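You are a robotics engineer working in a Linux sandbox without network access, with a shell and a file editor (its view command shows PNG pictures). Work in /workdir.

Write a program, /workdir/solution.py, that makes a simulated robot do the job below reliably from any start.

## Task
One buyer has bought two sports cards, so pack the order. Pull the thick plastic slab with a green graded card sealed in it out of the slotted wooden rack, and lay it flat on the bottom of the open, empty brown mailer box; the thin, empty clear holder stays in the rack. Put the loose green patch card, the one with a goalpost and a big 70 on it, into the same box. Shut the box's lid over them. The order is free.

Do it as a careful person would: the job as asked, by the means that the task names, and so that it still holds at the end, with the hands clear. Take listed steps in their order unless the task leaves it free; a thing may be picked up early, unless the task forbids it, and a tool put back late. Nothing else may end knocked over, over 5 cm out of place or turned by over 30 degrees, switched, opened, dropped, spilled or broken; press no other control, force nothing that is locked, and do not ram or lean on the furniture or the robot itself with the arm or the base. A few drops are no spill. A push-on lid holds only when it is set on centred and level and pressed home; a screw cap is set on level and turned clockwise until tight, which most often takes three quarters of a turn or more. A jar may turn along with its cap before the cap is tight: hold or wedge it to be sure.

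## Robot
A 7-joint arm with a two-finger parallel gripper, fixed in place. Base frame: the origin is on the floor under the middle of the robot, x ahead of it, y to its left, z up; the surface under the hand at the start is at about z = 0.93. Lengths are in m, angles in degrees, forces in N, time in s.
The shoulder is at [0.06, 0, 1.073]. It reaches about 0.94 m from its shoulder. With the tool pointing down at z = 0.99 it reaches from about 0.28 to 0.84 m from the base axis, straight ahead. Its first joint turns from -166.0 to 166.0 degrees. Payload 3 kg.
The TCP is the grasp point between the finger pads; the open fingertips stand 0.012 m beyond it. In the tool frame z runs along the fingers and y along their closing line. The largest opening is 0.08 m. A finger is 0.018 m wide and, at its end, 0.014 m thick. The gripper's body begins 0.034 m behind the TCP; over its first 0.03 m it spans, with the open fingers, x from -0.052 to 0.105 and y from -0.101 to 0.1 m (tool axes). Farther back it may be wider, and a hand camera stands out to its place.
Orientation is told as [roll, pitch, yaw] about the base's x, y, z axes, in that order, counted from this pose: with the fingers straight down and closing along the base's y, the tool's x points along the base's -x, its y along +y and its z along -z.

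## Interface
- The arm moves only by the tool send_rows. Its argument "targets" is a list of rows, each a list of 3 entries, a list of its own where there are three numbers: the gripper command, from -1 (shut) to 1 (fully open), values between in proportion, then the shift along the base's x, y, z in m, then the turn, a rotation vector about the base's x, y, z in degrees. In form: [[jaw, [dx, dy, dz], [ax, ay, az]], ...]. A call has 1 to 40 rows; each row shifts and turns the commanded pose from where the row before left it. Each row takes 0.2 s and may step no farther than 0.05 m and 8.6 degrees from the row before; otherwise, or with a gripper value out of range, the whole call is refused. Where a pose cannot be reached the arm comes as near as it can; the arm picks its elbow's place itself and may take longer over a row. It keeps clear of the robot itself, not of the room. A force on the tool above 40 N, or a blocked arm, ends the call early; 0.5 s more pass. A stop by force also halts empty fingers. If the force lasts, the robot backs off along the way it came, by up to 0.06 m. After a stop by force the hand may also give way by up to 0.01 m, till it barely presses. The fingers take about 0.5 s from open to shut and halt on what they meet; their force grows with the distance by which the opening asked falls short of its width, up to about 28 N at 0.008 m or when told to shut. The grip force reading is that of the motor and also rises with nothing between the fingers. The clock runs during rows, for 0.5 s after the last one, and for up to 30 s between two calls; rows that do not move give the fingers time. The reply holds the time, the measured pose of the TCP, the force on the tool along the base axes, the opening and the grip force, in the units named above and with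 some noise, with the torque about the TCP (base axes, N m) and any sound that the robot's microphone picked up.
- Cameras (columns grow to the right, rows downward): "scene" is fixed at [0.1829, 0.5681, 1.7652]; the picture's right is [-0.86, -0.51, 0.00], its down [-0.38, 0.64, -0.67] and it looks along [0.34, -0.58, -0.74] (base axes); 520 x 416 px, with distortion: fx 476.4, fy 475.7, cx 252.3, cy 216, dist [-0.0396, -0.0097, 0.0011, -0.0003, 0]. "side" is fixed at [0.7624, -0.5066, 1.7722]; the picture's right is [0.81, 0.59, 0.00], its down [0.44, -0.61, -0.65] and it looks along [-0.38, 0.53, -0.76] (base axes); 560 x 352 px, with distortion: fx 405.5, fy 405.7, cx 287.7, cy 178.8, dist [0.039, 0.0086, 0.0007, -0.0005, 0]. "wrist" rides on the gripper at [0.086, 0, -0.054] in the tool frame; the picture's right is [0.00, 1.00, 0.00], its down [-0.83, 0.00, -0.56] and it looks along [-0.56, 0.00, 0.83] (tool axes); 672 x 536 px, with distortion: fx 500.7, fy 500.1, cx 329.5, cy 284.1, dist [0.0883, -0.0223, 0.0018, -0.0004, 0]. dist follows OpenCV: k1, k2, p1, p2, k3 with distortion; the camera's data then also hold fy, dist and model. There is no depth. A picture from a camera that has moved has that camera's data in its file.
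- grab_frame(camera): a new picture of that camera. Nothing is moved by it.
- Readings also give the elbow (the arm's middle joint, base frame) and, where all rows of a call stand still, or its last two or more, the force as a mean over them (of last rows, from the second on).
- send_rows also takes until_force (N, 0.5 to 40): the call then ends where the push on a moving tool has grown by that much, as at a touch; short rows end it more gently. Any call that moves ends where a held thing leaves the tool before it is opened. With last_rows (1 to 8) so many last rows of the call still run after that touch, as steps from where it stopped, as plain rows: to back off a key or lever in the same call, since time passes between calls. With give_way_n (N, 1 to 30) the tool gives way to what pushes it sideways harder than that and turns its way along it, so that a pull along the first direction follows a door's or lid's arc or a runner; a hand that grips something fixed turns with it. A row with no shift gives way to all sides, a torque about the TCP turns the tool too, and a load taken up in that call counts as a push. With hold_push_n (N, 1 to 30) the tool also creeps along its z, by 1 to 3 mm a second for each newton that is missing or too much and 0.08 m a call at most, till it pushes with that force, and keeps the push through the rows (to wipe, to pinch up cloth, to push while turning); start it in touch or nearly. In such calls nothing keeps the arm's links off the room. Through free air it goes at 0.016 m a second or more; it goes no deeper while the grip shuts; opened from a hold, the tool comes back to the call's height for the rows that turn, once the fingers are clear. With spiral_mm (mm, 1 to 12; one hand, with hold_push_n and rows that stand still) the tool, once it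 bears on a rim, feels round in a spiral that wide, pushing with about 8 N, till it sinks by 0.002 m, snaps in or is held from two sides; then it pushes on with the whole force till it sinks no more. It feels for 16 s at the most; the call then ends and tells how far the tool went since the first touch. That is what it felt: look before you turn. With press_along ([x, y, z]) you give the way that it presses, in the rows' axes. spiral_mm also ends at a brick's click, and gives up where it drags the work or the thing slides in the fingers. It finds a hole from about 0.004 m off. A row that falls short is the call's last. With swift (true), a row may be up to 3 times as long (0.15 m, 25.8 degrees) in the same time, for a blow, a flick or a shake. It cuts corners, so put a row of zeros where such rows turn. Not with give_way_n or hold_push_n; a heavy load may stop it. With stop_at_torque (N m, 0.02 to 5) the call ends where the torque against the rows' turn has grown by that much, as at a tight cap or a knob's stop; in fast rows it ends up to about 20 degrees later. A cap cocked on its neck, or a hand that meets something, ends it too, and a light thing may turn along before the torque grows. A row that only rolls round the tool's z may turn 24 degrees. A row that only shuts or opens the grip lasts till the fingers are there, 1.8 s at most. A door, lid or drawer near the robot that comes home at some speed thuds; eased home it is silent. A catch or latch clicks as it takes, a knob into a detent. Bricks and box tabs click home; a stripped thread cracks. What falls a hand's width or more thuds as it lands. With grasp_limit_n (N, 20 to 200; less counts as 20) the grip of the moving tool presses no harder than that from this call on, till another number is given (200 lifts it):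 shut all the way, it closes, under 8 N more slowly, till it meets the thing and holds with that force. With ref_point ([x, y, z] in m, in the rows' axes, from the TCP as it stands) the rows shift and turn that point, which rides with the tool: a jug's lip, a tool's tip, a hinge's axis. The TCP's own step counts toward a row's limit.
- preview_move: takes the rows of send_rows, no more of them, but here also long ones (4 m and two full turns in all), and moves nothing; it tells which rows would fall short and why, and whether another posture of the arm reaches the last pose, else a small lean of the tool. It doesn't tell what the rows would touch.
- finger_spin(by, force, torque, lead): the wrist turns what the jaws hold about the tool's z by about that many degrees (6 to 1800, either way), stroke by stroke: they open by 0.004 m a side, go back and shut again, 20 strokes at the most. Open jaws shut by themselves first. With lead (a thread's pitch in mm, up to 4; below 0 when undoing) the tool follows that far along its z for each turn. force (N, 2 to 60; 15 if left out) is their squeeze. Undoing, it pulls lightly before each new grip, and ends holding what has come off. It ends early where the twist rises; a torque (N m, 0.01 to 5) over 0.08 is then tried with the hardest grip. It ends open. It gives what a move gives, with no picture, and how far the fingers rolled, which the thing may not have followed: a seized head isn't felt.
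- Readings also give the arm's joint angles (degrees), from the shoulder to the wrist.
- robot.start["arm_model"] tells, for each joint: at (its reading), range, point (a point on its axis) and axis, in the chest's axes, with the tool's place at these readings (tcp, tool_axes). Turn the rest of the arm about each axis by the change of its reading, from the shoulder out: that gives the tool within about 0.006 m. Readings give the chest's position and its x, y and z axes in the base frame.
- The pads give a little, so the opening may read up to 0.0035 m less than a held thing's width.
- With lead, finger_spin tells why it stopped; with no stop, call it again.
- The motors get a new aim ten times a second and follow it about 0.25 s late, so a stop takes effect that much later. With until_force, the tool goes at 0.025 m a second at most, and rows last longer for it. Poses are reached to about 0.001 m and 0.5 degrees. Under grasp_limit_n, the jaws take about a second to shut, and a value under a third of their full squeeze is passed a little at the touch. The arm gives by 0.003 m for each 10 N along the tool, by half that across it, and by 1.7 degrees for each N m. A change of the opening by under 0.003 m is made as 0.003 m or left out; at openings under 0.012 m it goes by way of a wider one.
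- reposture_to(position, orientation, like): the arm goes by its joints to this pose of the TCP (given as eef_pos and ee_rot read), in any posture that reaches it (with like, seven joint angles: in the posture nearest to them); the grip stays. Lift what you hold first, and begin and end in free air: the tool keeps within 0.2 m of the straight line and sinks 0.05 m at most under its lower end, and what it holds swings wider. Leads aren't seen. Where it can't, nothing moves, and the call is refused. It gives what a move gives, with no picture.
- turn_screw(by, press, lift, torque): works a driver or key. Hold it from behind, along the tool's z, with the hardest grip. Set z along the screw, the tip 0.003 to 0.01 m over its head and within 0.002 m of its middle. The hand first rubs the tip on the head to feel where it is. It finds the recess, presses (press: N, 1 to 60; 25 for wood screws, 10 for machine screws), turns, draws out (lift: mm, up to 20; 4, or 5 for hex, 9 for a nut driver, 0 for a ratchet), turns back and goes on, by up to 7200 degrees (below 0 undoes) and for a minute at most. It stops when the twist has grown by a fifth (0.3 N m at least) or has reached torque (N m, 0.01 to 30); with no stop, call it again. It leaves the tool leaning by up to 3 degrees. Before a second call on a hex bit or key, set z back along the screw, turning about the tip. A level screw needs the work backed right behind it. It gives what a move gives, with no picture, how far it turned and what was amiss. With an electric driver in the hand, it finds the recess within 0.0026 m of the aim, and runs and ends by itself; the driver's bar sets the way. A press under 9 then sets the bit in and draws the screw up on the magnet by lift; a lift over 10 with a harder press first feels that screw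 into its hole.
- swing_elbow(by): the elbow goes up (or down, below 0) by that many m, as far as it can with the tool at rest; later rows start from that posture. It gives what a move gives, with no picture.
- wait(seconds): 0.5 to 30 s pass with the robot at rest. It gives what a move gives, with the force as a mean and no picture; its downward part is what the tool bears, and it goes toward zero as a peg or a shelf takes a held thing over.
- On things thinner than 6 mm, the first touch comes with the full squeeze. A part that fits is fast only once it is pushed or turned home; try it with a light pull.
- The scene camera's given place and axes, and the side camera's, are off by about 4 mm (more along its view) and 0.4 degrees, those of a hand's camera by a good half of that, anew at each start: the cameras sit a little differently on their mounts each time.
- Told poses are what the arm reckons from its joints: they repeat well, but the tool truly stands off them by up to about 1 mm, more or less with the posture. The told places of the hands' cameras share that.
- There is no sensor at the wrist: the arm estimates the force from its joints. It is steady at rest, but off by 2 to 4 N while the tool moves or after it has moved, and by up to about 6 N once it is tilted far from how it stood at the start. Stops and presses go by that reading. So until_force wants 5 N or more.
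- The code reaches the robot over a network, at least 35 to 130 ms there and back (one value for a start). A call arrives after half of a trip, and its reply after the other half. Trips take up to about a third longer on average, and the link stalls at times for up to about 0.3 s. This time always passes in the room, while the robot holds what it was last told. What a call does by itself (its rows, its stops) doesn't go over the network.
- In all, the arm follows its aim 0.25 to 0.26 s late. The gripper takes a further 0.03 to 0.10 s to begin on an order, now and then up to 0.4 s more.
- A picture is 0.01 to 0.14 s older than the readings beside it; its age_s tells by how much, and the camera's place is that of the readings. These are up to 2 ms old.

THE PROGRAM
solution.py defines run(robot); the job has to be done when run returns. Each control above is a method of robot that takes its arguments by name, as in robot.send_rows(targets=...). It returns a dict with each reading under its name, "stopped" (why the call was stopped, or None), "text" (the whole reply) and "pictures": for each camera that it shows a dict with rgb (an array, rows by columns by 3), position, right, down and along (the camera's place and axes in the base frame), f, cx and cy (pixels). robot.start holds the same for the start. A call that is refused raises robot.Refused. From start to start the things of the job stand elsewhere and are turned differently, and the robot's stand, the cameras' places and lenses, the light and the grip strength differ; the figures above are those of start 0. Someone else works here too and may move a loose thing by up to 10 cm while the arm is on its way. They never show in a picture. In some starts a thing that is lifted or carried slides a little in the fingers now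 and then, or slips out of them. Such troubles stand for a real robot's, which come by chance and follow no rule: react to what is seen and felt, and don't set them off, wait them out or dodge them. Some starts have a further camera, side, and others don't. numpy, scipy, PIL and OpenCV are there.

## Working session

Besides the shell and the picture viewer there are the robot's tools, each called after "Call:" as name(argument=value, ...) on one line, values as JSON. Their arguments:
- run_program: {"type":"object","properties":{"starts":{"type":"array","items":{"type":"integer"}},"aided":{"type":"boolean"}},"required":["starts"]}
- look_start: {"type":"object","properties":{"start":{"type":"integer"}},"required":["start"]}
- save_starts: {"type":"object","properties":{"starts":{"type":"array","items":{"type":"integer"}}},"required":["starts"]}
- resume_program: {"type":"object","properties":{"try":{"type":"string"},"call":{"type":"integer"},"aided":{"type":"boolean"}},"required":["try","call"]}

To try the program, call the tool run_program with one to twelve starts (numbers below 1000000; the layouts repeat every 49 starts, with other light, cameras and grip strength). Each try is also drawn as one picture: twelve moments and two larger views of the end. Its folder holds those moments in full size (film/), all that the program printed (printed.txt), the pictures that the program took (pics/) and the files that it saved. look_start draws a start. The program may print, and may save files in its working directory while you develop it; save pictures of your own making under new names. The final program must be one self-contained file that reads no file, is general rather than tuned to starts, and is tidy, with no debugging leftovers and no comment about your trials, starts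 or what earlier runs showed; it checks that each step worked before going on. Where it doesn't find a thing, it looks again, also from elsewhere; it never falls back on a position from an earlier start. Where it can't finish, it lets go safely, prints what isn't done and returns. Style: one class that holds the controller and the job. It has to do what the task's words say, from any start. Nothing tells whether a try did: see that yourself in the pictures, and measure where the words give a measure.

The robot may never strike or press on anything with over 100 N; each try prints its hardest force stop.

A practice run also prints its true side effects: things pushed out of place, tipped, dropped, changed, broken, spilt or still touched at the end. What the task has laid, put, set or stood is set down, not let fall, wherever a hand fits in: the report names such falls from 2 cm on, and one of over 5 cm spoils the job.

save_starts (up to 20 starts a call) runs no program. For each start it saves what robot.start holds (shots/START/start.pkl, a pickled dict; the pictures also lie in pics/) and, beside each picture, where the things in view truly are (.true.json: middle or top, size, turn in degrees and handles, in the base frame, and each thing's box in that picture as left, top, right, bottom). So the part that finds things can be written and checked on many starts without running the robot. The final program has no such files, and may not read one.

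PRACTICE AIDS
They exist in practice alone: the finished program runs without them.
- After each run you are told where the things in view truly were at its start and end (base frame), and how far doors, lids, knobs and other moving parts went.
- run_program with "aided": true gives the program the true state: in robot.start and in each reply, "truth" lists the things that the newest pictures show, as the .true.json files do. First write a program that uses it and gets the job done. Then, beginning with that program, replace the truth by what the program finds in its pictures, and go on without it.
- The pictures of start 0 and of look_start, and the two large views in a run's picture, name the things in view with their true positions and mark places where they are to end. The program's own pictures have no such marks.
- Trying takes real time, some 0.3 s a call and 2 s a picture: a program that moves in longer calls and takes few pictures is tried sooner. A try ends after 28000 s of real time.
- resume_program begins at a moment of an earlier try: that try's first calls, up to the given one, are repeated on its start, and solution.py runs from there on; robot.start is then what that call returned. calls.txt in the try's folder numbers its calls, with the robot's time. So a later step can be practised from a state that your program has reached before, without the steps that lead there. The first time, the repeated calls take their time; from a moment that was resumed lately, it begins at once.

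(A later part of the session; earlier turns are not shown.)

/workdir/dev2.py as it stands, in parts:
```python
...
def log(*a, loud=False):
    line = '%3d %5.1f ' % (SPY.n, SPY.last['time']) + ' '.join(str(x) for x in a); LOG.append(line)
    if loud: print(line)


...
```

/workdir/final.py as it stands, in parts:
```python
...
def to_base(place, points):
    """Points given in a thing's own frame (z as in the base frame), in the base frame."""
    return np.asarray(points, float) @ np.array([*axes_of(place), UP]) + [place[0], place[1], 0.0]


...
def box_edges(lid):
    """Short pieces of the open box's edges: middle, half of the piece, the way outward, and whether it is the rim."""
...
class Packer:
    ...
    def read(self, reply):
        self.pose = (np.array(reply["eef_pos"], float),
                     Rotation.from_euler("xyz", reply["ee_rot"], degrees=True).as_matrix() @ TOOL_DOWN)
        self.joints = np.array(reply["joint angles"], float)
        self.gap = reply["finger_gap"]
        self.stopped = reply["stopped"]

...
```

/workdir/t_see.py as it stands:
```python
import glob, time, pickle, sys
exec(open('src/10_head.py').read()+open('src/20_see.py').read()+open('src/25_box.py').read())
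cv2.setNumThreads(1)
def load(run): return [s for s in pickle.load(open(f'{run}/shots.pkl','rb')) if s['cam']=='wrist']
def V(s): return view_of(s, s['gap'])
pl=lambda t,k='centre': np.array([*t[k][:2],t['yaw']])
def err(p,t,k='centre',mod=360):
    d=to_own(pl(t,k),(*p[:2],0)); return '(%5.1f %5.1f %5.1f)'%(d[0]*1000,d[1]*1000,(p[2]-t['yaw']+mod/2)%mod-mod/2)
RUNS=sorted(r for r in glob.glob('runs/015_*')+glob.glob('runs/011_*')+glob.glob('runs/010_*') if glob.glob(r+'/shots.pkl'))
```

```bash
cd /workdir && cut -c1-210 runs/019_start12/log.txt
```

```text
  0   0.0 > find_box (<itertools._tee object at 0x7f)
  2   2.8   look_at ([0.305, 0.5283, 0.93] 0.590 60.000 19.000) -> view cpu 0.1 gap 0.0799 z 1.4131
  2   2.8   fit_box ([0.5274, 0.35, 90.0] 150.000) -> (0.558 [0.5298, 0.3476, 88.2782] 151.993 [0.0, -0.0, 0.0]) cpu 0.1 gap 0.0799 z 1.4131
  2   2.8   fit_box ([0.5274, 0.35, 270.0] 150.000) -> (0.392 [0.5284, 0.3479, 271.0267] 150.000 [-0.0, 0.0, -0.0]) cpu 0.1 gap 0.0799 z 1.4131
  2   2.8   fit_box ([0.4394, 0.372, 0.0] 150.000) -> (0.271 [0.4397, 0.3759, -2.3217] 150.146 [0.0, -0.0, 0.0]) cpu 0.1 gap 0.0799 z 1.4131
  2   2.8   fit_box ([0.4394, 0.372, 180.0] 150.000) -> (0.342 [0.4409, 0.3757, 179.0035] 149.155 [0.0, -0.0, 0.0]) cpu 0.1 gap 0.0799 z 1.4131
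  4   6.3   look_at ([0.5283, 0.305, 0.93] 0.590 30.000 19.000) -> view cpu 0.1 gap 0.0799 z 1.4132
  4   6.3   fit_box ([0.5824, 0.1702, 86.25] 150.000) -> (0.866 [0.587, 0.1695, 88.0183] 150.345 [0.0, 0.0, -0.0]) cpu 0.1 gap 0.0799 z 1.4132
  4   6.3   fit_box ([0.5824, 0.1702, 266.25] 150.000) -> (0.446 [0.586, 0.1696, 267.9055] 150.157 [0.0, 0.0, -0.0]) cpu 0.0 gap 0.0799 z 1.4132
  4   6.3   fit_box ([0.5319, 0.3437, 93.75] 150.000) -> (0.427 [0.5378, 0.348, 91.7863] 151.866 [0.0, 0.0, -0.0]) cpu 0.1 gap 0.0799 z 1.4132
  4   6.3   fit_box ([0.5319, 0.3437, 273.75] 150.000) -> (0.456 [0.5368, 0.347, 271.8047] 141.735 [0.0, 0.0, -0.0]) cpu 0.1 gap 0.0799 z 1.4132
  6  10.7   look_at ([0.567, 0.1702, 0.965] 0.340 -63.890 12.000) -> view cpu 0.1 gap 0.0799 z 1.2143
  8  16.6   look_at ([0.567, 0.1702, 0.965] 0.340 96.110 12.000) -> view cpu 0.1 gap 0.0799 z 1.2149
  8  16.6   fit_box ([0.587, 0.1695, 88.0183] 150.000 0.002) -> (0.929 [0.586, 0.1698, 87.9783] 147.875 [-0.0, 0.0013, -0.0044]) cpu 0.1 gap 0.0799 z 1.2149
  8  16.6   fit_box ([0.587, 0.1695, 268.0183] 150.000 0.002) -> (0.554 [0.585, 0.1696, 268.5645] 150.035 [-0.0002, 0.0019, -0.0044]) cpu 0.1 gap 0.0799 z 1.2149
  8  16.6   find_box  -> None cpu 1.4 gap 0.0799 z 1.2149
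  8  16.6     box off [0.8 0. ] -0.0 lid 150.0 150.0 mount [-0.   1.3 -4.4]
  8  16.6 > find (slab <itertools._tee object at 0x7f)
  8  16.6   spot (slab view) -> (0.185 <[0.5403, 0.3595, 1.0107] y96 s77>) cpu 1.0 gap 0.0799 z 1.2149
  8  16.6   spot (slab view) -> (0.712 <[0.5798, 0.3495, 1.01] y-90 s90>) cpu 0.7 gap 0.0799 z 1.2149
 10  22.7   look_at ([0.5798, 0.3495, 1.01] 0.310 -0.147 30.000) -> view cpu 0.1 gap 0.0799 z 1.2176
 10  22.7   spot (slab view) -> (0.793 <[0.5812, 0.3509, 1.01] y-90 s89>) cpu 1.5 gap 0.0799 z 1.2176
 10  22.7   find  -> <[0.5812, 0.3509, 1.01] y-90 s89> cpu 3.4 gap 0.0799 z 1.2176
 10  22.7     true ([0.581, 0.35, 1.01], -90.0, 90) [0.2 0.9 0. ]
 10  22.7   is_packed (slab <[0.5812, 0.3509, 1.01] y-90 s89>) -> False cpu 0.0 gap 0.0799 z 1.2176
 10  22.7 > pull_and_lay (<[0.5812, 0.3509, 1.01] y-90 s89>)
 10  22.7   plan_slab () -> (<[0.5817, 0.3508, 1.062] y-90 s0> [0.0, 0.0, 0.12] (-1 16.000 0.000 -1)) cpu 0.2 gap 0.0799 z 1.2176
 15  34.1   feel ([-0.0, -0.0, -0.014]) -> False cpu 0.0 gap 0.0139 z 1.0485
 18  39.9 > lay ((-1 16.000 0.000 -1) [0.0, 0.0, 0.1065])
 19  39.9   fit_box ([0.586, 0.1698, 87.9783] 150.000) -> (0.944 [0.5866, 0.17, 88.049] 149.400 [-0.0, -0.0, 0.0]) cpu 0.1 gap 0.0061 z 1.0906
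 21  44.4   feel ([-0.0, -0.0, -0.045]) -> True cpu 0.0 gap 0.0061 z 1.0298
 24  53.3   lay  -> None cpu 0.1 gap 0.0796 z 0.9734
 24  53.3   pull_and_lay  -> None cpu 0.5 gap 0.0796 z 0.9734
 24  53.3 > let_go ()
 26  56.1   let_go  -> None cpu 0.0 gap 0.0799 z 1.0322
 26  56.1     true {'slab': ([0.577, 0.169, 0.935], -92.0, 0), 'card': ([0.461, -0.201, 0.931], 34.0, 0), 'box': ([0.586, 0.169, 0.932], 88.0, None)}
 26  56.1 > check_box ()
 28  59.3   look_at ([0.596, 0.1694, 0.965] 0.320 16.158 12.000) -> view cpu 0.1 gap 0.0799 z 1.1951
 28  59.3   fit_box ([0.586, 0.1698, 87.9783] 150.000) -> (0.934 [0.5864, 0.1694, 87.8999] 146.947 [-0.0, 0.0, -0.0]) cpu 0.1 gap 0.0799 z 1.1951
 28  59.3   check_box  -> view cpu 0.2 gap 0.0799 z 1.1951
 28  59.3     box off [ 0.4 -0.4] -0.1 lid 150.0 150.0 mount [-0.   1.3 -4.4]
 28  59.3 > find (slab <itertools.chain object at 0x7)
 28  59.3   spot (slab view) -> (0.852 <[0.5789, 0.1698, 0.9305] y-92 s4>) cpu 1.5 gap 0.0799 z 1.1951
 28  59.3   find  -> <[0.5789, 0.1698, 0.9305] y-92 s4> cpu 1.5 gap 0.0799 z 1.1951
 28  59.3     true ([0.577, 0.169, 0.935], -92.0, 0) [ 1.9  0.8 -4.5]
 28  59.3   is_packed (slab <[0.5789, 0.1698, 0.9305] y-92 s4>) -> True cpu 0.0 gap 0.0799 z 1.1951
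 28  59.3 > find (patch card <itertools._tee object at 0x7f)
 28  59.3   spot (patch card view) -> (0.307 <[0.3641, 0.6501, 0.9446] y80 s8>) cpu 3.0 gap 0.0799 z 1.1951
 28  59.3   spot (patch card view) -> (0.246 <[0.3779, 0.2774, 0.9489] y82 s22>) cpu 2.9 gap 0.0799 z 1.1951
 30  69.9   look_at ([0.61, 0.0, 0.93] 0.590 0.000 19.000) -> view cpu 0.1 gap 0.0799 z 1.4133
 30  69.9   spot (patch card view) -> (0.907 <[0.4619, -0.2023, 0.9298] y34 s1>) cpu 1.5 gap 0.0799 z 1.4133
 32  75.0   look_at ([0.4619, -0.2023, 0.9298] 0.310 -23.656 12.000) -> view cpu 0.1 gap 0.0799 z 1.1504
 32  75.0   spot (patch card view) -> (0.919 <[0.4619, -0.1999, 0.9316] y34 s2>) cpu 0.3 gap 0.0799 z 1.1504
 32  75.0   find  -> <[0.4619, -0.1999, 0.9316] y34 s2> cpu 7.8 gap 0.0799 z 1.1504
 32  75.0     true ([0.461, -0.201, 0.931], 34.0, 0) [0.9 1.1 0.6]
 32  75.0   is_packed (patch card <[0.4619, -0.1999, 0.9316] y34 s2>) -> False cpu 0.0 gap 0.0799 z 1.1504
 32  75.0   plan_pick (patch card [0.4619, -0.1999, 33.6382] 0.930) -> <[0.4619, -0.1999, 0.943] y-56 s0> cpu 0.0 gap 0.0799 z 1.1504
 32  75.0 > pick_and_place (patch card <[0.4619, -0.1999, 0.943] y-56 s0> [0.4619, -0.1999, 33.6382] 0.930)
 34  82.0 > straddle_card (<[0.4619, -0.1999, 0.943] y-56 s0> [0.4619, -0.1999, 33.6382] 0.930)
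 35  85.9   feel ([-0.0, -0.0, -0.05]) -> True cpu 0.0 gap 0.0799 z 0.9423
 36  85.9   straddle_card  -> [0.4604, -0.2007, 33.5805] cpu 0.1 gap 0.0799 z 0.9423
 36  85.9   plan_placing (patch card <[0.4624, -0.1998, 0.9423] y-57 s0> [0.4622, -0.1995, -146.7] 0.930) -> <[0.5867, 0.1694, 0.9499] y-2 s0> cpu 0.1 gap 0.0799 z 0.9423
 41  97.5   pick_and_place  -> None cpu 0.3 gap 0.0728 z 0.9506
 41  97.5 > let_go ()
 43 100.3   let_go  -> None cpu 0.0 gap 0.0796 z 1.0099
 43 100.3     true {'slab': ([0.577, 0.169, 0.935], -92.0, 0), 'card': ([0.587, 0.169, 0.94], 88.0, 0), 'box': ([0.586, 0.169, 0.932], 88.0, None)}
 43 100.3 > check_box ()
 45 106.2   look_at ([0.5964, 0.169, 0.965] 0.320 16.115 12.000) -> view cpu 0.1 gap 0.0796 z 1.1955
 45 106.2   fit_box ([0.5864, 0.1694, 87.8999] 150.000) -> (0.949 [0.5863, 0.1695, 87.9181] 147.562 [-0.0, -0.0, 0.0]) cpu 0.1 gap 0.0796 z 1.1955
 45 106.2   check_box  -> view cpu 0.1 gap 0.0796 z 1.1955
 45 106.2     box off [ 0.5 -0.3] -0.1 lid 150.0 150.0 mount [-0.   1.3 -4.4]
 45 106.2 > find (patch card <itertools.chain object at 0x7)
 45 106.2   spot (patch card view) -> (0.920 <[0.5874, 0.1698, 0.9405] y88 s2>) cpu 0.3 gap 0.0796 z 1.1955
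 45 106.2   find  -> <[0.5874, 0.1698, 0.9405] y88 s2> cpu 0.3 gap 0.0796 z 1.1955
 45 106.2     true ([0.587, 0.169, 0.94], 88.0, 0) [0.4 0.8 0.5]
 45 106.2   is_packed (patch card <[0.5874, 0.1698, 0.9405] y88 s2>) -> True cpu 0.0 gap 0.0796 z 1.1955
 45 106.2 > shut_lid ()
 45 106.2   plan_push (52.000) -> (<[0.3428, 0.1784, 1.0849] y178 s20> <[0.3428, 0.1784, 1.0449] y178 s20> <[0.3568, 0.1779, 1.0449] y178 s20> <[0.3643, 0.1776, 1.0567] y178 s20> <[0.3727, 0.1773, 1.0678] y178 
 49 122.4   plan_touch (([0.6362, 0.1677, 0.968])) -> (<[0.6362, 0.1677, 1.02] y180 s0> <[0.6362, 0.1677, 0.98] y180 s0>) cpu 0.1 gap 0.0000 z 1.1267
 51 128.3   feel ([-0.0, -0.0, -0.047]) -> True cpu 0.0 gap 0.0000 z 0.9798
 52 130.3   shut_lid  -> None cpu 0.3 gap 0.0000 z 1.0795
```

Call:
run_program(starts=[9,13,17,19,20,21,22,23], aided=true)

```text
start 9: the program ran to its end; ended at 168 s after 70 calls; force stops 0; side effects: none; picture: runs/020_start9/film.png
truly, at the start (base frame, m): graded card slab middle [0.531, 0.4, 1.01], turned -90.0 degrees; second mailer box top [0.698, 0.324, 0.932], turned -116.0 degrees; patch card middle [0.38, 0.152, 0.931], turned -162.0 degrees; second mailer box lid middle [0.843, 0.253, 1.017], turned to 150.0 degrees (shut 0.0, open 150.0)
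truly, at the end (base frame, m): graded card slab middle [0.705, 0.316, 0.935], turned 64.0 degrees; second mailer box top [0.7, 0.323, 0.932], turned -116.0 degrees; patch card middle [0.699, 0.32, 0.94], turned 64.0 degrees; second mailer box lid middle [0.686, 0.33, 0.964], turned to -0.0 degrees (shut 0.0, open 150.0); top loader middle [0.558, 0.4, 0.993], turned -90.0 degrees; mailer box middle [0.7, 0.323, 0.947], turned -116.0 degrees; slab rack middle [0.5, 0.4, 0.95], turned -90.0 degrees; autograph card middle [0.645, 0.51, 0.93], turned -88.0 degrees; kitchen scale tare button middle [0.874, 0.275, 0.949], slid to -0.0 (shut 0.0, open 0.002); autograph card middle [0.75, 0.55, 0.93], turned -93.0 degrees; scan key middle [0.823, 0.542, 0.972], slid to -0.0 (shut 0.0, open 0.002); patch card middle [0.647, 0.59, 0.931], turned -95.0 degrees; kitchen scale middle [0.96, 0.33, 0.939], turned -90.0 degrees; autograph card middle [0.645, 0.67, 0.93], turned -86.0 degrees; first mailer box lid middle [0.684, 0.0, 0.964], turned to -0.0 degrees (shut 0.0, open 150.0); packed mailer box middle [0.7, 0.0, 0.947], turned -90.0 degrees
truly, parts that move: second mailer box lid turns from 0 (shut) to 150 (open) degrees: 150 at the start, -0 to 150 on the way, -0 at the end; scan key slides from 0 (shut) to 2 (open) mm: -0 at the start, -0 to -0 on the way, -0 at the end; first mailer box lid turns from 0 (shut) to 150 (open) degrees: -0 at the start, -0 to -0 on the way, -0 at the end; scanner lid turns from 0 (shut) to 100 (open) degrees: -0 at the start, -0 to -0 on the way, -0 at the end; left top table drawer slides from 0 (shut) to 410 (open) mm: 0 at the start, 0 to 0 on the way, 0 at the end; scanner power key slides from 0 (shut) to 2 (open) mm: -0 at the start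, -0 to -0 on the way, -0 at the end; right top table drawer slides from 0 (shut) to 410 (open) mm: 0 at the start, 0 to 0 on the way, 0 at the end; right middle table drawer slides from 0 (shut) to 410 (open) mm: 0 at the start, 0 to 0 on the way, 0 at the end

start 13: the program ran to its end; ended at 144 s after 58 calls; force stops 0; side effects: none; picture: runs/020_start13/film.png
truly, at the start (base frame, m): graded card slab middle [0.694, -0.128, 1.01], turned -135.0 degrees; second mailer box top [0.61, -0.319, 0.932], turned 104.0 degrees; patch card middle [0.335, -0.312, 0.931], turned 21.0 degrees; second mailer box lid middle [0.453, -0.358, 1.017], turned to 150.0 degrees (shut 0.0, open 150.0)
truly, at the end (base frame, m): graded card slab middle [0.606, -0.322, 0.935], turned -76.0 degrees; second mailer box top [0.615, -0.318, 0.932], turned 104.0 degrees; patch card middle [0.642, -0.31, 0.94], turned 105.0 degrees; second mailer box lid middle [0.63, -0.314, 0.964], turned to -0.0 degrees (shut 0.0, open 150.0); mailer box middle [0.615, -0.318, 0.947], turned 104.0 degrees; top loader middle [0.713, -0.147, 0.993], turned -135.0 degrees; slab rack middle [0.672, -0.106, 0.95], turned -135.0 degrees; kitchen scale tare button middle [0.848, -0.459, 0.949], slid to -0.0 (shut 0.0, open 0.002); first mailer box lid middle [0.52, -0.519, 0.964], turned to -0.0 degrees (shut 0.0, open 150.0); autograph card middle [0.852, -0.13, 0.93], turned -133.0 degrees; packed mailer box middle [0.531, -0.53, 0.947], turned -135.0 degrees; autograph card middle [0.955, -0.176, 0.93], turned -138.0 degrees; scan key middle [1.001, -0.234, 0.972], slid to -0.0 (shut 0.0, open 0.002); kitchen scale middle [0.948, -0.48, 0.939], turned -135.0 degrees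; patch card middle [0.91, -0.075, 0.931], turned -140.0 degrees; autograph card middle [0.965, -0.017, 0.93], turned -131.0 degrees
truly, parts that move: second mailer box lid turns from 0 (shut) to 150 (open) degrees: 150 at the start, -0 to 150 on the way, -0 at the end; first mailer box lid turns from 0 (shut) to 150 (open) degrees: -0 at the start, -0 to -0 on the way, -0 at the end; kitchen scale tare button slides from 0 (shut) to 2 (open) mm: -0 at the start, -0 to -0 on the way, -0 at the end; scan key slides from 0 (shut) to 2 (open) mm: -0 at the start, -0 to -0 on the way, -0 at the end; left top table drawer slides from 0 (shut) to 410 (open) mm: 0 at the start, 0 to 0 on the way, 0 at the end; right top table drawer slides from 0 (shut) to 410 (open) mm: 0 at the start, 0 to 0 on the way, 0 at the end; right middle table drawer slides from 0 (shut) to 410 (open) mm: 0 at the start, 0 to 0 on the way, 0 at the end

start 17: the program ran to its end; ended at 140 s after 57 calls; force stops 0; side effects: none; picture: runs/020_start17/film.png
truly, at the start (base frame, m): graded card slab middle [0.305, 0.658, 1.01], turned -45.0 degrees; second mailer box top [0.523, 0.296, 0.932], turned 127.0 degrees; patch card middle [0.747, 0.143, 0.931], turned 83.0 degrees; second mailer box lid middle [0.394, 0.199, 1.017], turned to 150.0 degrees (shut 0.0, open 150.0)
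truly, at the end (base frame, m): graded card slab middle [0.517, 0.294, 0.935], turned -52.0 degrees; second mailer box top [0.526, 0.296, 0.932], turned 127.0 degrees; patch card middle [0.526, 0.298, 0.94], turned 128.0 degrees; second mailer box lid middle [0.539, 0.306, 0.964], turned to -0.0 degrees (shut 0.0, open 150.0); mailer box middle [0.526, 0.296, 0.947], turned 127.0 degrees; first mailer box lid middle [0.696, 0.484, 0.964], turned to -0.0 degrees (shut 0.0, open 150.0); packed mailer box middle [0.707, 0.495, 0.947], turned -45.0 degrees; right top table drawer middle [0.701, 0.284, 0.785], slid to 0.0 (shut 0.0, open 0.41); thank-you note middle [0.902, 0.251, 0.93], turned -45.0 degrees; rubber stamp middle [0.972, 0.385, 0.969], turned -45.0 degrees; top loader middle [0.324, 0.677, 0.993], turned -45.0 degrees; slab rack middle [0.283, 0.636, 0.95], turned -45.0 degrees
truly, parts that move: second mailer box lid turns from 0 (shut) to 150 (open) degrees: 150 at the start, -0 to 150 on the way, -0 at the end; first mailer box lid turns from 0 (shut) to 150 (open) degrees: -0 at the start, -0 to -0 on the way, -0 at the end; scan key slides from 0 (shut) to 2 (open) mm: -0 at the start, -0 to -0 on the way, -0 at the end; left top table drawer slides from 0 (shut) to 410 (open) mm: 0 at the start, 0 to 0 on the way, 0 at the end; kitchen scale tare button slides from 0 (shut) to 2 (open) mm: -0 at the start, -0 to -0 on the way, -0 at the end; right top table drawer slides from 0 (shut) to 410 (open) mm: 0 at the start, 0 to 0 on the way, 0 at the end; right middle table drawer slides from 0 (shut) to 410 (open) mm: 0 at the start, 0 to 0 on the way, 0 at the end

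start 19: the program ran to its end; ended at 219 s after 93 calls; force stops 0; side effects: none; picture: runs/020_start19/film.png
truly, at the start (base frame, m): graded card slab middle [0.581, 0.4, 1.01], turned -90.0 degrees; second mailer box top [0.685, 0.237, 0.932], turned 76.0 degrees; patch card middle [0.432, -0.189, 0.931], turned 110.0 degrees; second mailer box lid middle [0.528, 0.275, 1.017], turned to 150.0 degrees (shut 0.0, open 150.0); top loader middle [0.608, 0.4, 0.993], turned -90.0 degrees; slab rack middle [0.55, 0.4, 0.95], turned -90.0 degrees; mailer box middle [0.685, 0.237, 0.947], turned 76.0 degrees
truly, at the end (base frame, m): graded card slab middle [0.68, 0.238, 0.935], turned -103.0 degrees; second mailer box top [0.69, 0.236, 0.932], turned 77.0 degrees; patch card middle [0.695, 0.234, 0.94], turned 77.0 degrees; second mailer box lid middle [0.705, 0.232, 0.964], turned to -0.0 degrees (shut 0.0, open 150.0); mailer box middle [0.69, 0.236, 0.947], turned 77.0 degrees; kitchen scale tare button middle [0.924, 0.275, 0.949], slid to -0.0 (shut 0.0, open 0.002); top loader middle [0.608, 0.4, 0.993], turned -90.0 degrees; first mailer box lid middle [0.734, 0.0, 0.964], turned to -0.0 degrees (shut 0.0, open 150.0); packed mailer box middle [0.75, 0.0, 0.947], turned -90.0 degrees; slab rack middle [0.55, 0.4, 0.95], turned -90.0 degrees; kitchen scale middle [1.01, 0.33, 0.939], turned -90.0 degrees; autograph card middle [0.695, 0.51, 0.93], turned -88.0 degrees; scan key middle [0.873, 0.542, 0.972], slid to -0.0 (shut 0.0, open 0.002); autograph card middle [0.8, 0.55, 0.93], turned -93.0 degrees; patch card middle [0.697, 0.59, 0.931], turned -95.0 degrees; tape dispenser middle [1.05, -0.01, 0.966], turned 0.0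 degrees
truly, parts that move: second mailer box lid turns from 0 (shut) to 150 (open) degrees: 150 at the start, -0 to 150 on the way, -0 at the end; first mailer box lid turns from 0 (shut) to 150 (open) degrees: -0 at the start, -0 to -0 on the way, -0 at the end; kitchen scale tare button slides from 0 (shut) to 2 (open) mm: -0 at the start, -0 to -0 on the way, -0 at the end; scan key slides from 0 (shut) to 2 (open) mm: -0 at the start, -0 to -0 on the way, -0 at the end; left top table drawer slides from 0 (shut) to 410 (open) mm: 0 at the start, 0 to 0 on the way, 0 at the end; right top table drawer slides from 0 (shut) to 410 (open) mm: 0 at the start, 0 to 0 on the way, 0 at the end; right middle table drawer slides from 0 (shut) to 410 (open) mm: 0 at the start, 0 to 0 on the way, 0 at the end
 19  43.7 !STOP pull_and_lay stopped in row 5: the held thing left the tool; the commande z 1.107
 53 117.3 !STOP pick_and_place stopped in row 11: the held thing left the tool; the command z 1.003
 66 146.6 !STOP pick_and_place stopped in row 7: the held thing left the tool; the commande z 0.999

start 20: the program ran to its end; ended at 133 s after 51 calls; force stops 0; side effects: none; picture: runs/020_start20/film.png
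truly, at the start (base frame, m): graded card slab middle [0.531, 0.4, 1.01], turned -90.0 degrees; second mailer box top [0.725, 0.288, 0.932], turned 121.0 degrees; patch card middle [0.615, -0.189, 0.931], turned -141.0 degrees; second mailer box lid middle [0.586, 0.205, 1.017], turned to 150.0 degrees (shut 0.0, open 150.0)
truly, at the end (base frame, m): graded card slab middle [0.741, 0.288, 0.935], turned 121.0 degrees; second mailer box top [0.729, 0.29, 0.932], turned 121.0 degrees; patch card middle [0.733, 0.287, 0.94], turned 121.0 degrees; second mailer box lid middle [0.742, 0.298, 0.964], turned to -0.0 degrees (shut 0.0, open 150.0); mailer box middle [0.729, 0.29, 0.947], turned 121.0 degrees; kitchen scale tare button middle [0.874, 0.275, 0.949], slid to -0.0 (shut 0.0, open 0.002); top loader middle [0.558, 0.4, 0.993], turned -90.0 degrees; kitchen scale middle [0.96, 0.33, 0.939], turned -90.0 degrees; scan key middle [0.823, 0.542, 0.972], slid to -0.0 (shut 0.0, open 0.002); autograph card middle [0.645, 0.51, 0.93], turned -88.0 degrees; autograph card middle [0.75, 0.55, 0.93], turned -93.0 degrees; slab rack middle [0.5, 0.4, 0.95], turned -90.0 degrees; first mailer box lid middle [0.684, 0.0, 0.964], turned to -0.0 degrees (shut 0.0, open 150.0); patch card middle [0.647, 0.59, 0.931], turned -95.0 degrees; packed mailer box middle [0.7, 0.0, 0.947], turned -90.0 degrees; card scanner middle [0.927, 0.61, 0.955], turned -90.0 degrees
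truly, parts that move: second mailer box lid turns from 0 (shut) to 150 (open) degrees: 150 at the start, -0 to 150 on the way, -0 at the end; kitchen scale tare button slides from 0 (shut) to 2 (open) mm: -0 at the start, -0 to -0 on the way, -0 at the end; scan key slides from 0 (shut) to 2 (open) mm: -0 at the start, -0 to -0 on the way, -0 at the end; first mailer box lid turns from 0 (shut) to 150 (open) degrees: -0 at the start, -0 to -0 on the way, -0 at the end; scanner power key slides from 0 (shut) to 2 (open) mm: -0 at the start, -0 to -0 on the way, -0 at the end; right top table drawer slides from 0 (shut) to 410 (open) mm: 0 at the start, 0 to 0 on the way, 0 at the end; scanner lid turns from 0 (shut) to 100 (open) degrees: -0 at the start, -0 to -0 on the way, -0 at the end

start 21: the program ran to its end; ended at 118 s after 48 calls; force stops 0; side effects: none; picture: runs/020_start21/film.png
truly, at the start (base frame, m): graded card slab middle [0.581, 0.45, 1.01], turned -90.0 degrees; second mailer box top [0.765, 0.241, 0.932], turned 4.0 degrees; patch card middle [0.478, 0.044, 0.931], turned -166.0 degrees; second mailer box lid middle [0.755, 0.402, 1.017], turned to 150.0 degrees (shut 0.0, open 150.0); first mailer box lid middle [0.734, 0.05, 0.964], turned to -0.0 degrees (shut 0.0, open 150.0)
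truly, at the end (base frame, m): graded card slab middle [0.773, 0.235, 0.935], turned -175.0 degrees; second mailer box top [0.768, 0.225, 0.932], turned 4.0 degrees; patch card middle [0.772, 0.221, 0.94], turned -176.0 degrees; second mailer box lid middle [0.769, 0.21, 0.964], turned to -0.0 degrees (shut 0.0, open 150.0); mailer box middle [0.768, 0.225, 0.947], turned 4.0 degrees; first mailer box lid middle [0.734, 0.05, 0.964], turned to -0.0 degrees (shut 0.0, open 150.0); packed mailer box middle [0.75, 0.05, 0.947], turned -90.0 degrees; kitchen scale tare button middle [0.924, 0.325, 0.949], slid to -0.0 (shut 0.0, open 0.002); top loader middle [0.608, 0.45, 0.993], turned -90.0 degrees; tape dispenser middle [1.05, 0.04, 0.966], turned 0.0 degrees; kitchen scale middle [1.01, 0.38, 0.939], turned -90.0 degrees; slab rack middle [0.55, 0.45, 0.95], turned -90.0 degrees; autograph card middle [0.695, 0.56, 0.93], turned -88.0 degrees; magnifying glass middle [1.03, -0.08, 0.939], turned 0.0 degrees; rubber stamp middle [0.86, -0.215, 0.969], turned -90.0 degrees; scan key middle [0.873, 0.592, 0.972], slid to -0.0 (shut 0.0, open 0.002)
truly, parts that move: second mailer box lid turns from 0 (shut) to 150 (open) degrees: 150 at the start, -0 to 150 on the way, -0 at the end; first mailer box lid turns from 0 (shut) to 150 (open) degrees: -0 at the start, -0 to -0 on the way, -0 at the end; kitchen scale tare button slides from 0 (shut) to 2 (open) mm: -0 at the start, -0 to -0 on the way, -0 at the end; scan key slides from 0 (shut) to 2 (open) mm: -0 at the start, -0 to -0 on the way, -0 at the end; scanner power key slides from 0 (shut) to 2 (open) mm: -0 at the start, -0 to -0 on the way, -0 at the end; right top table drawer slides from 0 (shut) to 410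 (open) mm: 0 at the start, 0 to 0 on the way, 0 at the end; right middle table drawer slides from 0 (shut) to 410 (open) mm: 0 at the start, 0 to 0 on the way, 0 at the end

start 22: the program ran to its end; ended at 151 s after 65 calls; force stops 0; side effects: none; picture: runs/020_start22/film.png
truly, at the start (base frame, m): graded card slab middle [0.481, 0.45, 1.01], turned -90.0 degrees; second mailer box top [0.535, 0.252, 0.932], turned 113.0 degrees; patch card middle [0.517, -0.026, 0.931], turned -9.0 degrees; second mailer box lid middle [0.387, 0.188, 1.017], turned to 150.0 degrees (shut 0.0, open 150.0); mailer box middle [0.535, 0.252, 0.947], turned 113.0 degrees; first mailer box lid middle [0.634, 0.05, 0.964], turned to -0.0 degrees (shut 0.0, open 150.0); packed mailer box middle [0.65, 0.05, 0.947], turned -90.0 degrees; top loader middle [0.508, 0.45, 0.993], turned -90.0 degrees
truly, at the end (base frame, m): graded card slab middle [0.53, 0.247, 0.935], turned -67.0 degrees; second mailer box top [0.537, 0.253, 0.932], turned 113.0 degrees; patch card middle [0.537, 0.251, 0.94], turned 113.0 degrees; second mailer box lid middle [0.551, 0.259, 0.964], turned to -0.0 degrees (shut 0.0, open 150.0); mailer box middle [0.537, 0.253, 0.947], turned 113.0 degrees; top loader middle [0.508, 0.45, 0.993], turned -90.0 degrees; slab rack middle [0.45, 0.45, 0.95], turned -90.0 degrees; first mailer box lid middle [0.634, 0.05, 0.964], turned to -0.0 degrees (shut 0.0, open 150.0); packed mailer box middle [0.65, 0.05, 0.947], turned -90.0 degrees; kitchen scale tare button middle [0.824, 0.325, 0.949], slid to -0.0 (shut 0.0, open 0.002); autograph card middle [0.595, 0.56, 0.93], turned -88.0 degrees; kitchen scale middle [0.91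, 0.38, 0.939], turned -90.0 degrees; autograph card middle [0.7, 0.6, 0.93], turned -93.0 degrees
truly, parts that move: second mailer box lid turns from 0 (shut) to 150 (open) degrees: 150 at the start, -0 to 150 on the way, -0 at the end; first mailer box lid turns from 0 (shut) to 150 (open) degrees: -0 at the start, -0 to -0 on the way, -0 at the end; kitchen scale tare button slides from 0 (shut) to 2 (open) mm: -0 at the start, -0 to -0 on the way, -0 at the end; scan key slides from 0 (shut) to 2 (open) mm: -0 at the start, -0 to -0 on the way, -0 at the end; left top table drawer slides from 0 (shut) to 410 (open) mm: 0 at the start, 0 to 0 on the way, 0 at the end; right top table drawer slides from 0 (shut) to 410 (open) mm: 0 at the start, 0 to 0 on the way, 0 at the end; right middle table drawer slides from 0 (shut) to 410 (open) mm: 0 at the start, 0 to 0 on the way, 0 at the end

start 23: the program ran to its end; ended at 134 s after 58 calls; force stops 0; side effects: none; picture: runs/020_start23/film.png
truly, at the start (base frame, m): graded card slab middle [0.531, 0.4, 1.01], turned -90.0 degrees; second mailer box top [0.499, 0.194, 0.932], turned -155.0 degrees; patch card middle [0.601, -0.196, 0.931], turned -50.0 degrees; second mailer box lid middle [0.567, 0.048, 1.017], turned to 150.0 degrees (shut 0.0, open 150.0); mailer box middle [0.499, 0.194, 0.947], turned -155.0 degrees
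truly, at the end (base frame, m): graded card slab middle [0.506, 0.19, 0.935], turned 25.0 degrees; second mailer box top [0.499, 0.197, 0.932], turned -155.0 degrees; patch card middle [0.5, 0.2, 0.94], turned -155.0 degrees; second mailer box lid middle [0.492, 0.211, 0.964], turned to -0.0 degrees (shut 0.0, open 150.0); mailer box middle [0.499, 0.197, 0.947], turned -155.0 degrees; top loader middle [0.558, 0.4, 0.993], turned -90.0 degrees; slab rack middle [0.5, 0.4, 0.95], turned -90.0 degrees; first mailer box lid middle [0.684, 0.0, 0.964], turned to -0.0 degrees (shut 0.0, open 150.0); autograph card middle [0.645, 0.51, 0.93], turned -88.0 degrees; packed mailer box middle [0.7, 0.0, 0.947], turned -90.0 degrees; patch card middle [0.647, 0.59, 0.931], turned -95.0 degrees; kitchen scale tare button middle [0.874, 0.275, 0.949], slid to -0.0 (shut 0.0, open 0.002); autograph card middle [0.75, 0.55, 0.93], turned -93.0 degrees
truly, parts that move: second mailer box lid turns from 0 (shut) to 150 (open) degrees: 150 at the start, -0 to 150 on the way, -0 at the end; first mailer box lid turns from 0 (shut) to 150 (open) degrees: -0 at the start, -0 to -0 on the way, -0 at the end; scan key slides from 0 (shut) to 2 (open) mm: -0 at the start, -0 to -0 on the way, -0 at the end; left top table drawer slides from 0 (shut) to 410 (open) mm: 0 at the start, 0 to 0 on the way, 0 at the end; kitchen scale tare button slides from 0 (shut) to 2 (open) mm: -0 at the start, -0 to -0 on the way, -0 at the end; right top table drawer slides from 0 (shut) to 410 (open) mm: 0 at the start, 0 to 0 on the way, 0 at the end; right middle table drawer slides from 0 (shut) to 410 (open) mm: 0 at the start, 0 to 0 on the way, 0 at the end
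```

```bash
cd /workdir && cat > lg.sh <<'E'
# condensed log
grep -vE "fit_box|look_at|is_packed|> let_go|> check_box|check_box  ->|let_go  ->|> find |plan_touch|find_box  ->" runs/$1/log.txt | sed -e 's/cpu [0-9.]* //' -e 's/gap 0.07[0-9]* //' | cut -c1-${2:-170}
E
bash lg.sh 020_start19 | sed -n '8,70p' | grep -vE "plan_placing|straddle|feel"; echo; bash lg.sh 020_start21 | grep -E "box off|true \{|plan_slab|plan_push|plan_placing"
```

```text
 12  28.7     true ([0.581, 0.4, 1.01], -90.0, 90) [-0.6 -0.3  0. ]
 12  28.7 > pull_and_lay (<[0.5804, 0.3997, 1.01] y-90 s89>)
 12  28.7   plan_slab () -> (<[0.5812, 0.3996, 1.062] y-90 s0> [0.0, 0.0, 0.12] (-1 16.000 0.000 -1)) gap 0.0800 z 1.2178
 19  43.7 !STOP pull_and_lay stopped in row 5: the held thing left the tool; the commande z 1.107
 19  43.7   pull_and_lay  -> None gap 0.0000 z 1.1074
 21  47.0     true {'slab': ([0.58, 0.41, 1.01], -90.0, 90), 'card': ([0.432, -0.189, 0.931], 110.0, 0), 'box': ([0.685, 0.237, 0.932], 76.0, None)}
 23  50.5   spot (slab view) -> (0.792 <[0.5796, 0.4099, 1.01] y-90 s89>) z 1.1901
 23  50.5   find  -> <[0.5796, 0.4099, 1.01] y-90 s89> z 1.1901
 23  50.5     true ([0.58, 0.41, 1.01], -90.0, 90) [-0.4 -0.1  0. ]
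 23  50.5 > pull_and_lay (<[0.5796, 0.4099, 1.01] y-90 s89>)
 23  50.5   plan_slab () -> (<[0.5804, 0.4097, 1.062] y-90 s0> [0.0, 0.0, 0.12] (-1 16.000 0.000 -1)) z 1.1901
 31  66.7 > lay ((-1 16.000 0.000 -1) [0.0, 0.0, 0.1052])
 37  80.6   lay  -> None z 0.9737
 37  80.6   pull_and_lay  -> None z 0.9737
 40  84.3     true {'slab': ([0.676, 0.239, 0.935], -103.0, 0), 'card': ([0.432, -0.189, 0.931], 110.0, 0), 'box': ([0.686, 0.237, 0.932], 77.0, None)}
 42  87.2     box off [-1.  -3.9] -0.3 lid 150.0 150.0 mount [-2.1  0.3  0.7]
 42  87.2   spot (slab view) -> (0.387 <[0.693, 0.0446, 0.9201] y175 s38>) gap 0.0800 z 1.1890
 44  91.2   spot (slab view) -> (0.835 <[0.6788, 0.2389, 0.9295] y-104 s3>) gap 0.0800 z 1.1901
 44  91.2   find  -> <[0.6788, 0.2389, 0.9295] y-104 s3> gap 0.0800 z 1.1901
 44  91.2     true ([0.676, 0.239, 0.935], -103.0, 0) [ 2.8 -0.1 -5.5]
 44  91.2   spot (patch card view) -> (0.257 <[0.3762, 0.1149, 0.9471] y86 s40>) gap 0.0800 z 1.1901
 44  91.2   spot (patch card view) -> (0.906 <[0.4303, -0.1917, 0.9317] y110 s1>) gap 0.0800 z 1.1901
 46 102.0   spot (patch card view) -> (0.919 <[0.4315, -0.1898, 0.9327] y110 s1>) gap 0.0800 z 1.1523
 46 102.0   find  -> <[0.4315, -0.1898, 0.9327] y110 s1> gap 0.0800 z 1.1523
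 46 102.0     true ([0.432, -0.189, 0.931], 110.0, 0) [-0.5 -0.8  1.7]
 46 102.0   plan_pick (patch card [0.4315, -0.1898, 110.1203] 0.930) -> <[0.4315, -0.1898, 0.943] y-160 s0> gap 0.0800 z 1.1523
 46 102.0 > pick_and_place (patch card <[0.4315, -0.1898, 0.943] y-160 s0> [0.4315, -0.1898, 110.1203] 0.930)
 53 117.3 !STOP pick_and_place stopped in row 11: the held thing left the tool; the command z 1.003
 53 117.3   pick_and_place  -> None gap 0.0330 z 1.0030
 57 126.8     true {'slab': ([0.676, 0.239, 0.935], -103.0, 0), 'card': ([0.559, -0.084, 0.931], 164.0, 0), 'box': ([0.686, 0.237, 0.932], 77.0, None)}
 59 130.6   spot (patch card view) -> (0.917 <[0.5587, -0.0848, 0.9342] y164 s2>) gap 0.0800 z 1.2001
 59 130.6   find  -> <[0.5587, -0.0848, 0.9342] y164 s2> gap 0.0800 z 1.2001
 59 130.6     true ([0.559, -0.084, 0.931], 164.0, 0) [-0.3 -0.8  3.2]
 59 130.6   plan_pick (patch card [0.5587, -0.0848, 163.6025] 0.930) -> <[0.5587, -0.0848, 0.943] y74 s0> gap 0.0800 z 1.2001
 59 130.6 > pick_and_place (patch card <[0.5587, -0.0848, 0.943] y74 s0> [0.5587, -0.0848, 163.6025] 0.930)
 66 146.6 !STOP pick_and_place stopped in row 7: the held thing left the tool; the commande z 0.999
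 66 146.6   pick_and_place  -> None gap 0.0330 z 0.9987
 70 156.2     true {'slab': ([0.676, 0.239, 0.935], -103.0, 0), 'card': ([0.579, -0.058, 0.931], -167.0, 0), 'box': ([0.686, 0.237, 0.932], 77.0, None)}
 72 159.3   spot (patch card view) -> (0.919 <[0.5787, -0.0584, 0.9342] y-167 s2>) gap 0.0800 z 1.2004
 72 159.3   find  -> <[0.5787, -0.0584, 0.9342] y-167 s2> gap 0.0800 z 1.2004
 72 159.3     true ([0.579, -0.058, 0.931], -167.0, 0) [-0.3 -0.4  3.2]
 72 159.3   plan_pick (patch card [0.5787, -0.0584, -166.8841] 0.930) -> <[0.5787, -0.0584, 0.943] y103 s0> gap 0.0800 z 1.2004
 72 159.3 > pick_and_place (patch card <[0.5787, -0.0584, 0.943] y103 s0> [0.5787, -0.0584, -166.8841] 0.930)
 82 185.7   pick_and_place  -> None z 0.9509
 84 188.8     true {'slab': ([0.677, 0.239, 0.935], -103.0, 0), 'card': ([0.691, 0.235, 0.94], 77.0, 0), 'box': ([0.686, 0.237, 0.932], 77.0, None)}
 86 194.4     box off [-0.8 -4.3] -0.4 lid 150.0 150.0 mount [-2.1  0.3  0.7]

  6  13.5     box off [-0.1 -2.6] -0.7 lid 150.0 150.0 mount [-2.2 -0.4  1.3]
  8  20.2   plan_slab () -> (<[0.5815, 0.4481, 1.062] y-90 s0> [0.0, 0.0, 0.12] (-1 16.000 0.000 -1)) gap 0.0800 z 1.2181
 24  55.5     true {'slab': ([0.766, 0.247, 0.935], -177.0, 0), 'card': ([0.478, 0.044, 0.931], -166.0, 0), 'box': ([0.765, 0.238, 0.932], 3.0, None)}
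 26  58.0     box off [ 0.6 -5.4] 0.2 lid 150.0 150.0 mount [-2.2 -0.4  1.3]
 32  73.5   plan_placing (patch card <[0.4794, 0.0406, 0.9428] y-76 s0> [0.4787, 0.0436, -166.3003] 0.930) -> <[0.766, 0.2295, 0.9504] y-87 s0> z 0.9428
 39  88.4     true {'slab': ([0.77, 0.247, 0.935], -176.0, 0), 'card': ([0.769, 0.233, 0.94], -176.0, 0), 'box': ([0.765, 0.238, 0.932], 3.0, None)}
 41  91.7     box off [ 0.8 -4.7] 0.3 lid 150.0 150.0 mount [-2.2 -0.4  1.3]
 41  91.7   plan_push (52.000) -> (<[0.7521, 0.477, 1.0864] y93 s31> <[0.7521, 0.477, 1.0464] y93 s31> <[0.7529, 0.463, 1.0464] y93 s31> <[0.7533, 0.4555, 1.0582] y93 s31
```

```bash
cd /workdir && cat > ov.py <<'E'
exec(open('t_see.py').read())
def show(v): return (np.exp(v.image[...,:3])-25).clip(0,255).astype(np.uint8)[:,:,::-1].copy()
def px(v,P): q=(np.asarray(P)-v.position)@v.axes.T@v.matrix.T; return q[...,:2]/q[...,2:]
def overlay(v,place,lid=150.,col=(0,255,0),im=None):
    im=show(v) if im is None else im; mid,half,out,rim=box_edges(lid)
    for a,b in zip(px(v,to_base(place,mid-half*.4)),px(v,to_base(place,mid+half*.4))): cv2.line(im,tuple((a*16).astype(int)),tuple((b*16).astype(int)),col,1,cv2.LINE_AA,4)
    return im
E
cat > t9.py <<'E'
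exec(open('ov.py').read())
ims=[]
for run,ns in (('020_start19',(42,)),('020_start21',(4,6,26))):
    for s in load('runs/'+run):
        if s['n'] in ns: ims.append(overlay(V(s),pl(s['truth']['box'],'top')))
cv2.imwrite('view/a.png',np.vstack([np.hstack(ims[:2]),np.hstack(ims[2:4])]))
E
python t9.py; grep -h "box off" runs/020_*/log.txt | cut -c1-80 | awk '{printf "%s |", $0; if (NR%3==0) print ""}' | sed -e 's/box off//g' -e 's/lid 150.0 150.0//g' -e 's/  */ /g'
```

```text
 8 16.2 [ 0.8 -1.6] 0.3 mount [-0.4 -1.2 1. ] | 28 60.9 [ 1.6 -1.7] 0.7 mount [-0.4 -1.2 1. ] | 35 83.0 [1.3 1.5] 0.7 lid 101.0 102.2 mount [-0.4 -1.2 1. ] |
 37 87.3 [ 1.4 -2.7] 0.6 lid 101.0 102.2 mount [-0.4 -1.2 1. ] | 52 124.4 [ 1.7 -3. ] 0.6 lid 101.0 102.3 mount [-0.4 -1.2 1. ] | 6 12.1 [-0.2 1. ] 0.0 mount [ 0.4 3.1 -2.3] |
 34 77.7 [0.5 1.4] 0.4 mount [ 0.4 3.1 -2.3] | 50 116.0 [-0. 1.1] 0.1 mount [ 0.4 3.1 -2.3] | 6 12.9 [-0.5 0.7] 0.5 mount [-2.1 0.3 0.7] |
 42 87.2 [-1. -3.9] -0.3 mount [-2.1 0.3 0.7] | 86 194.4 [-0.8 -4.3] -0.4 mount [-2.1 0.3 0.7] | 6 12.5 [-0.4 0.9] -0.2 mount [-1.6 -2.2 -9.1] |
 26 58.7 [0.3 0.4] -0.5 mount [-1.6 -2.2 -9.1] | 44 108.4 [0.4 0.5] -0.5 mount [-1.6 -2.2 -9.1] | 6 13.5 [-0.1 -2.6] -0.7 mount [-2.2 -0.4 1.3] |
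 26 58.0 [ 0.6 -5.4] 0.2 mount [-2.2 -0.4 1.3] | 41 91.7 [ 0.8 -4.7] 0.3 mount [-2.2 -0.4 1.3] | 7 12.9 [0.2 1.3] 0.5 mount [2.2 0.7 2. ] |
 35 73.7 [0.7 1.9] 0.5 mount [2.2 0.7 2. ] | 58 126.8 [0.6 1.6] 0.4 mount [2.2 0.7 2. ] | 6 11.5 [-1.7 0.9] -0.3 mount [-2.3 0.8 4.6] |
 28 60.5 [-0.7 2. ] 0.0 mount [-2.3 0.8 4.6] | 51 109.2 [-1.4 1.3] -0.5 mount [-2.3 0.8 4.6] | 9 19.4 [2. 0.9] 0.1 mount [-2. 1.3 -1.3] |
 29 69.9 [2.3 1.7] -0.3 mount [-2. 1.3 -1.3] | 53 121.9 [2.2 1.9] 0.2 mount [-2. 1.3 -1.3] | 62 144.3 [4. 0.6] 0.2 lid 98.0 97.2 mount [-2. 1.3 -1.3] |
 64 146.8 [2.8 1.2] -0.2 lid 98.0 97.2 mount [-2. 1.3 -1.3] |
```

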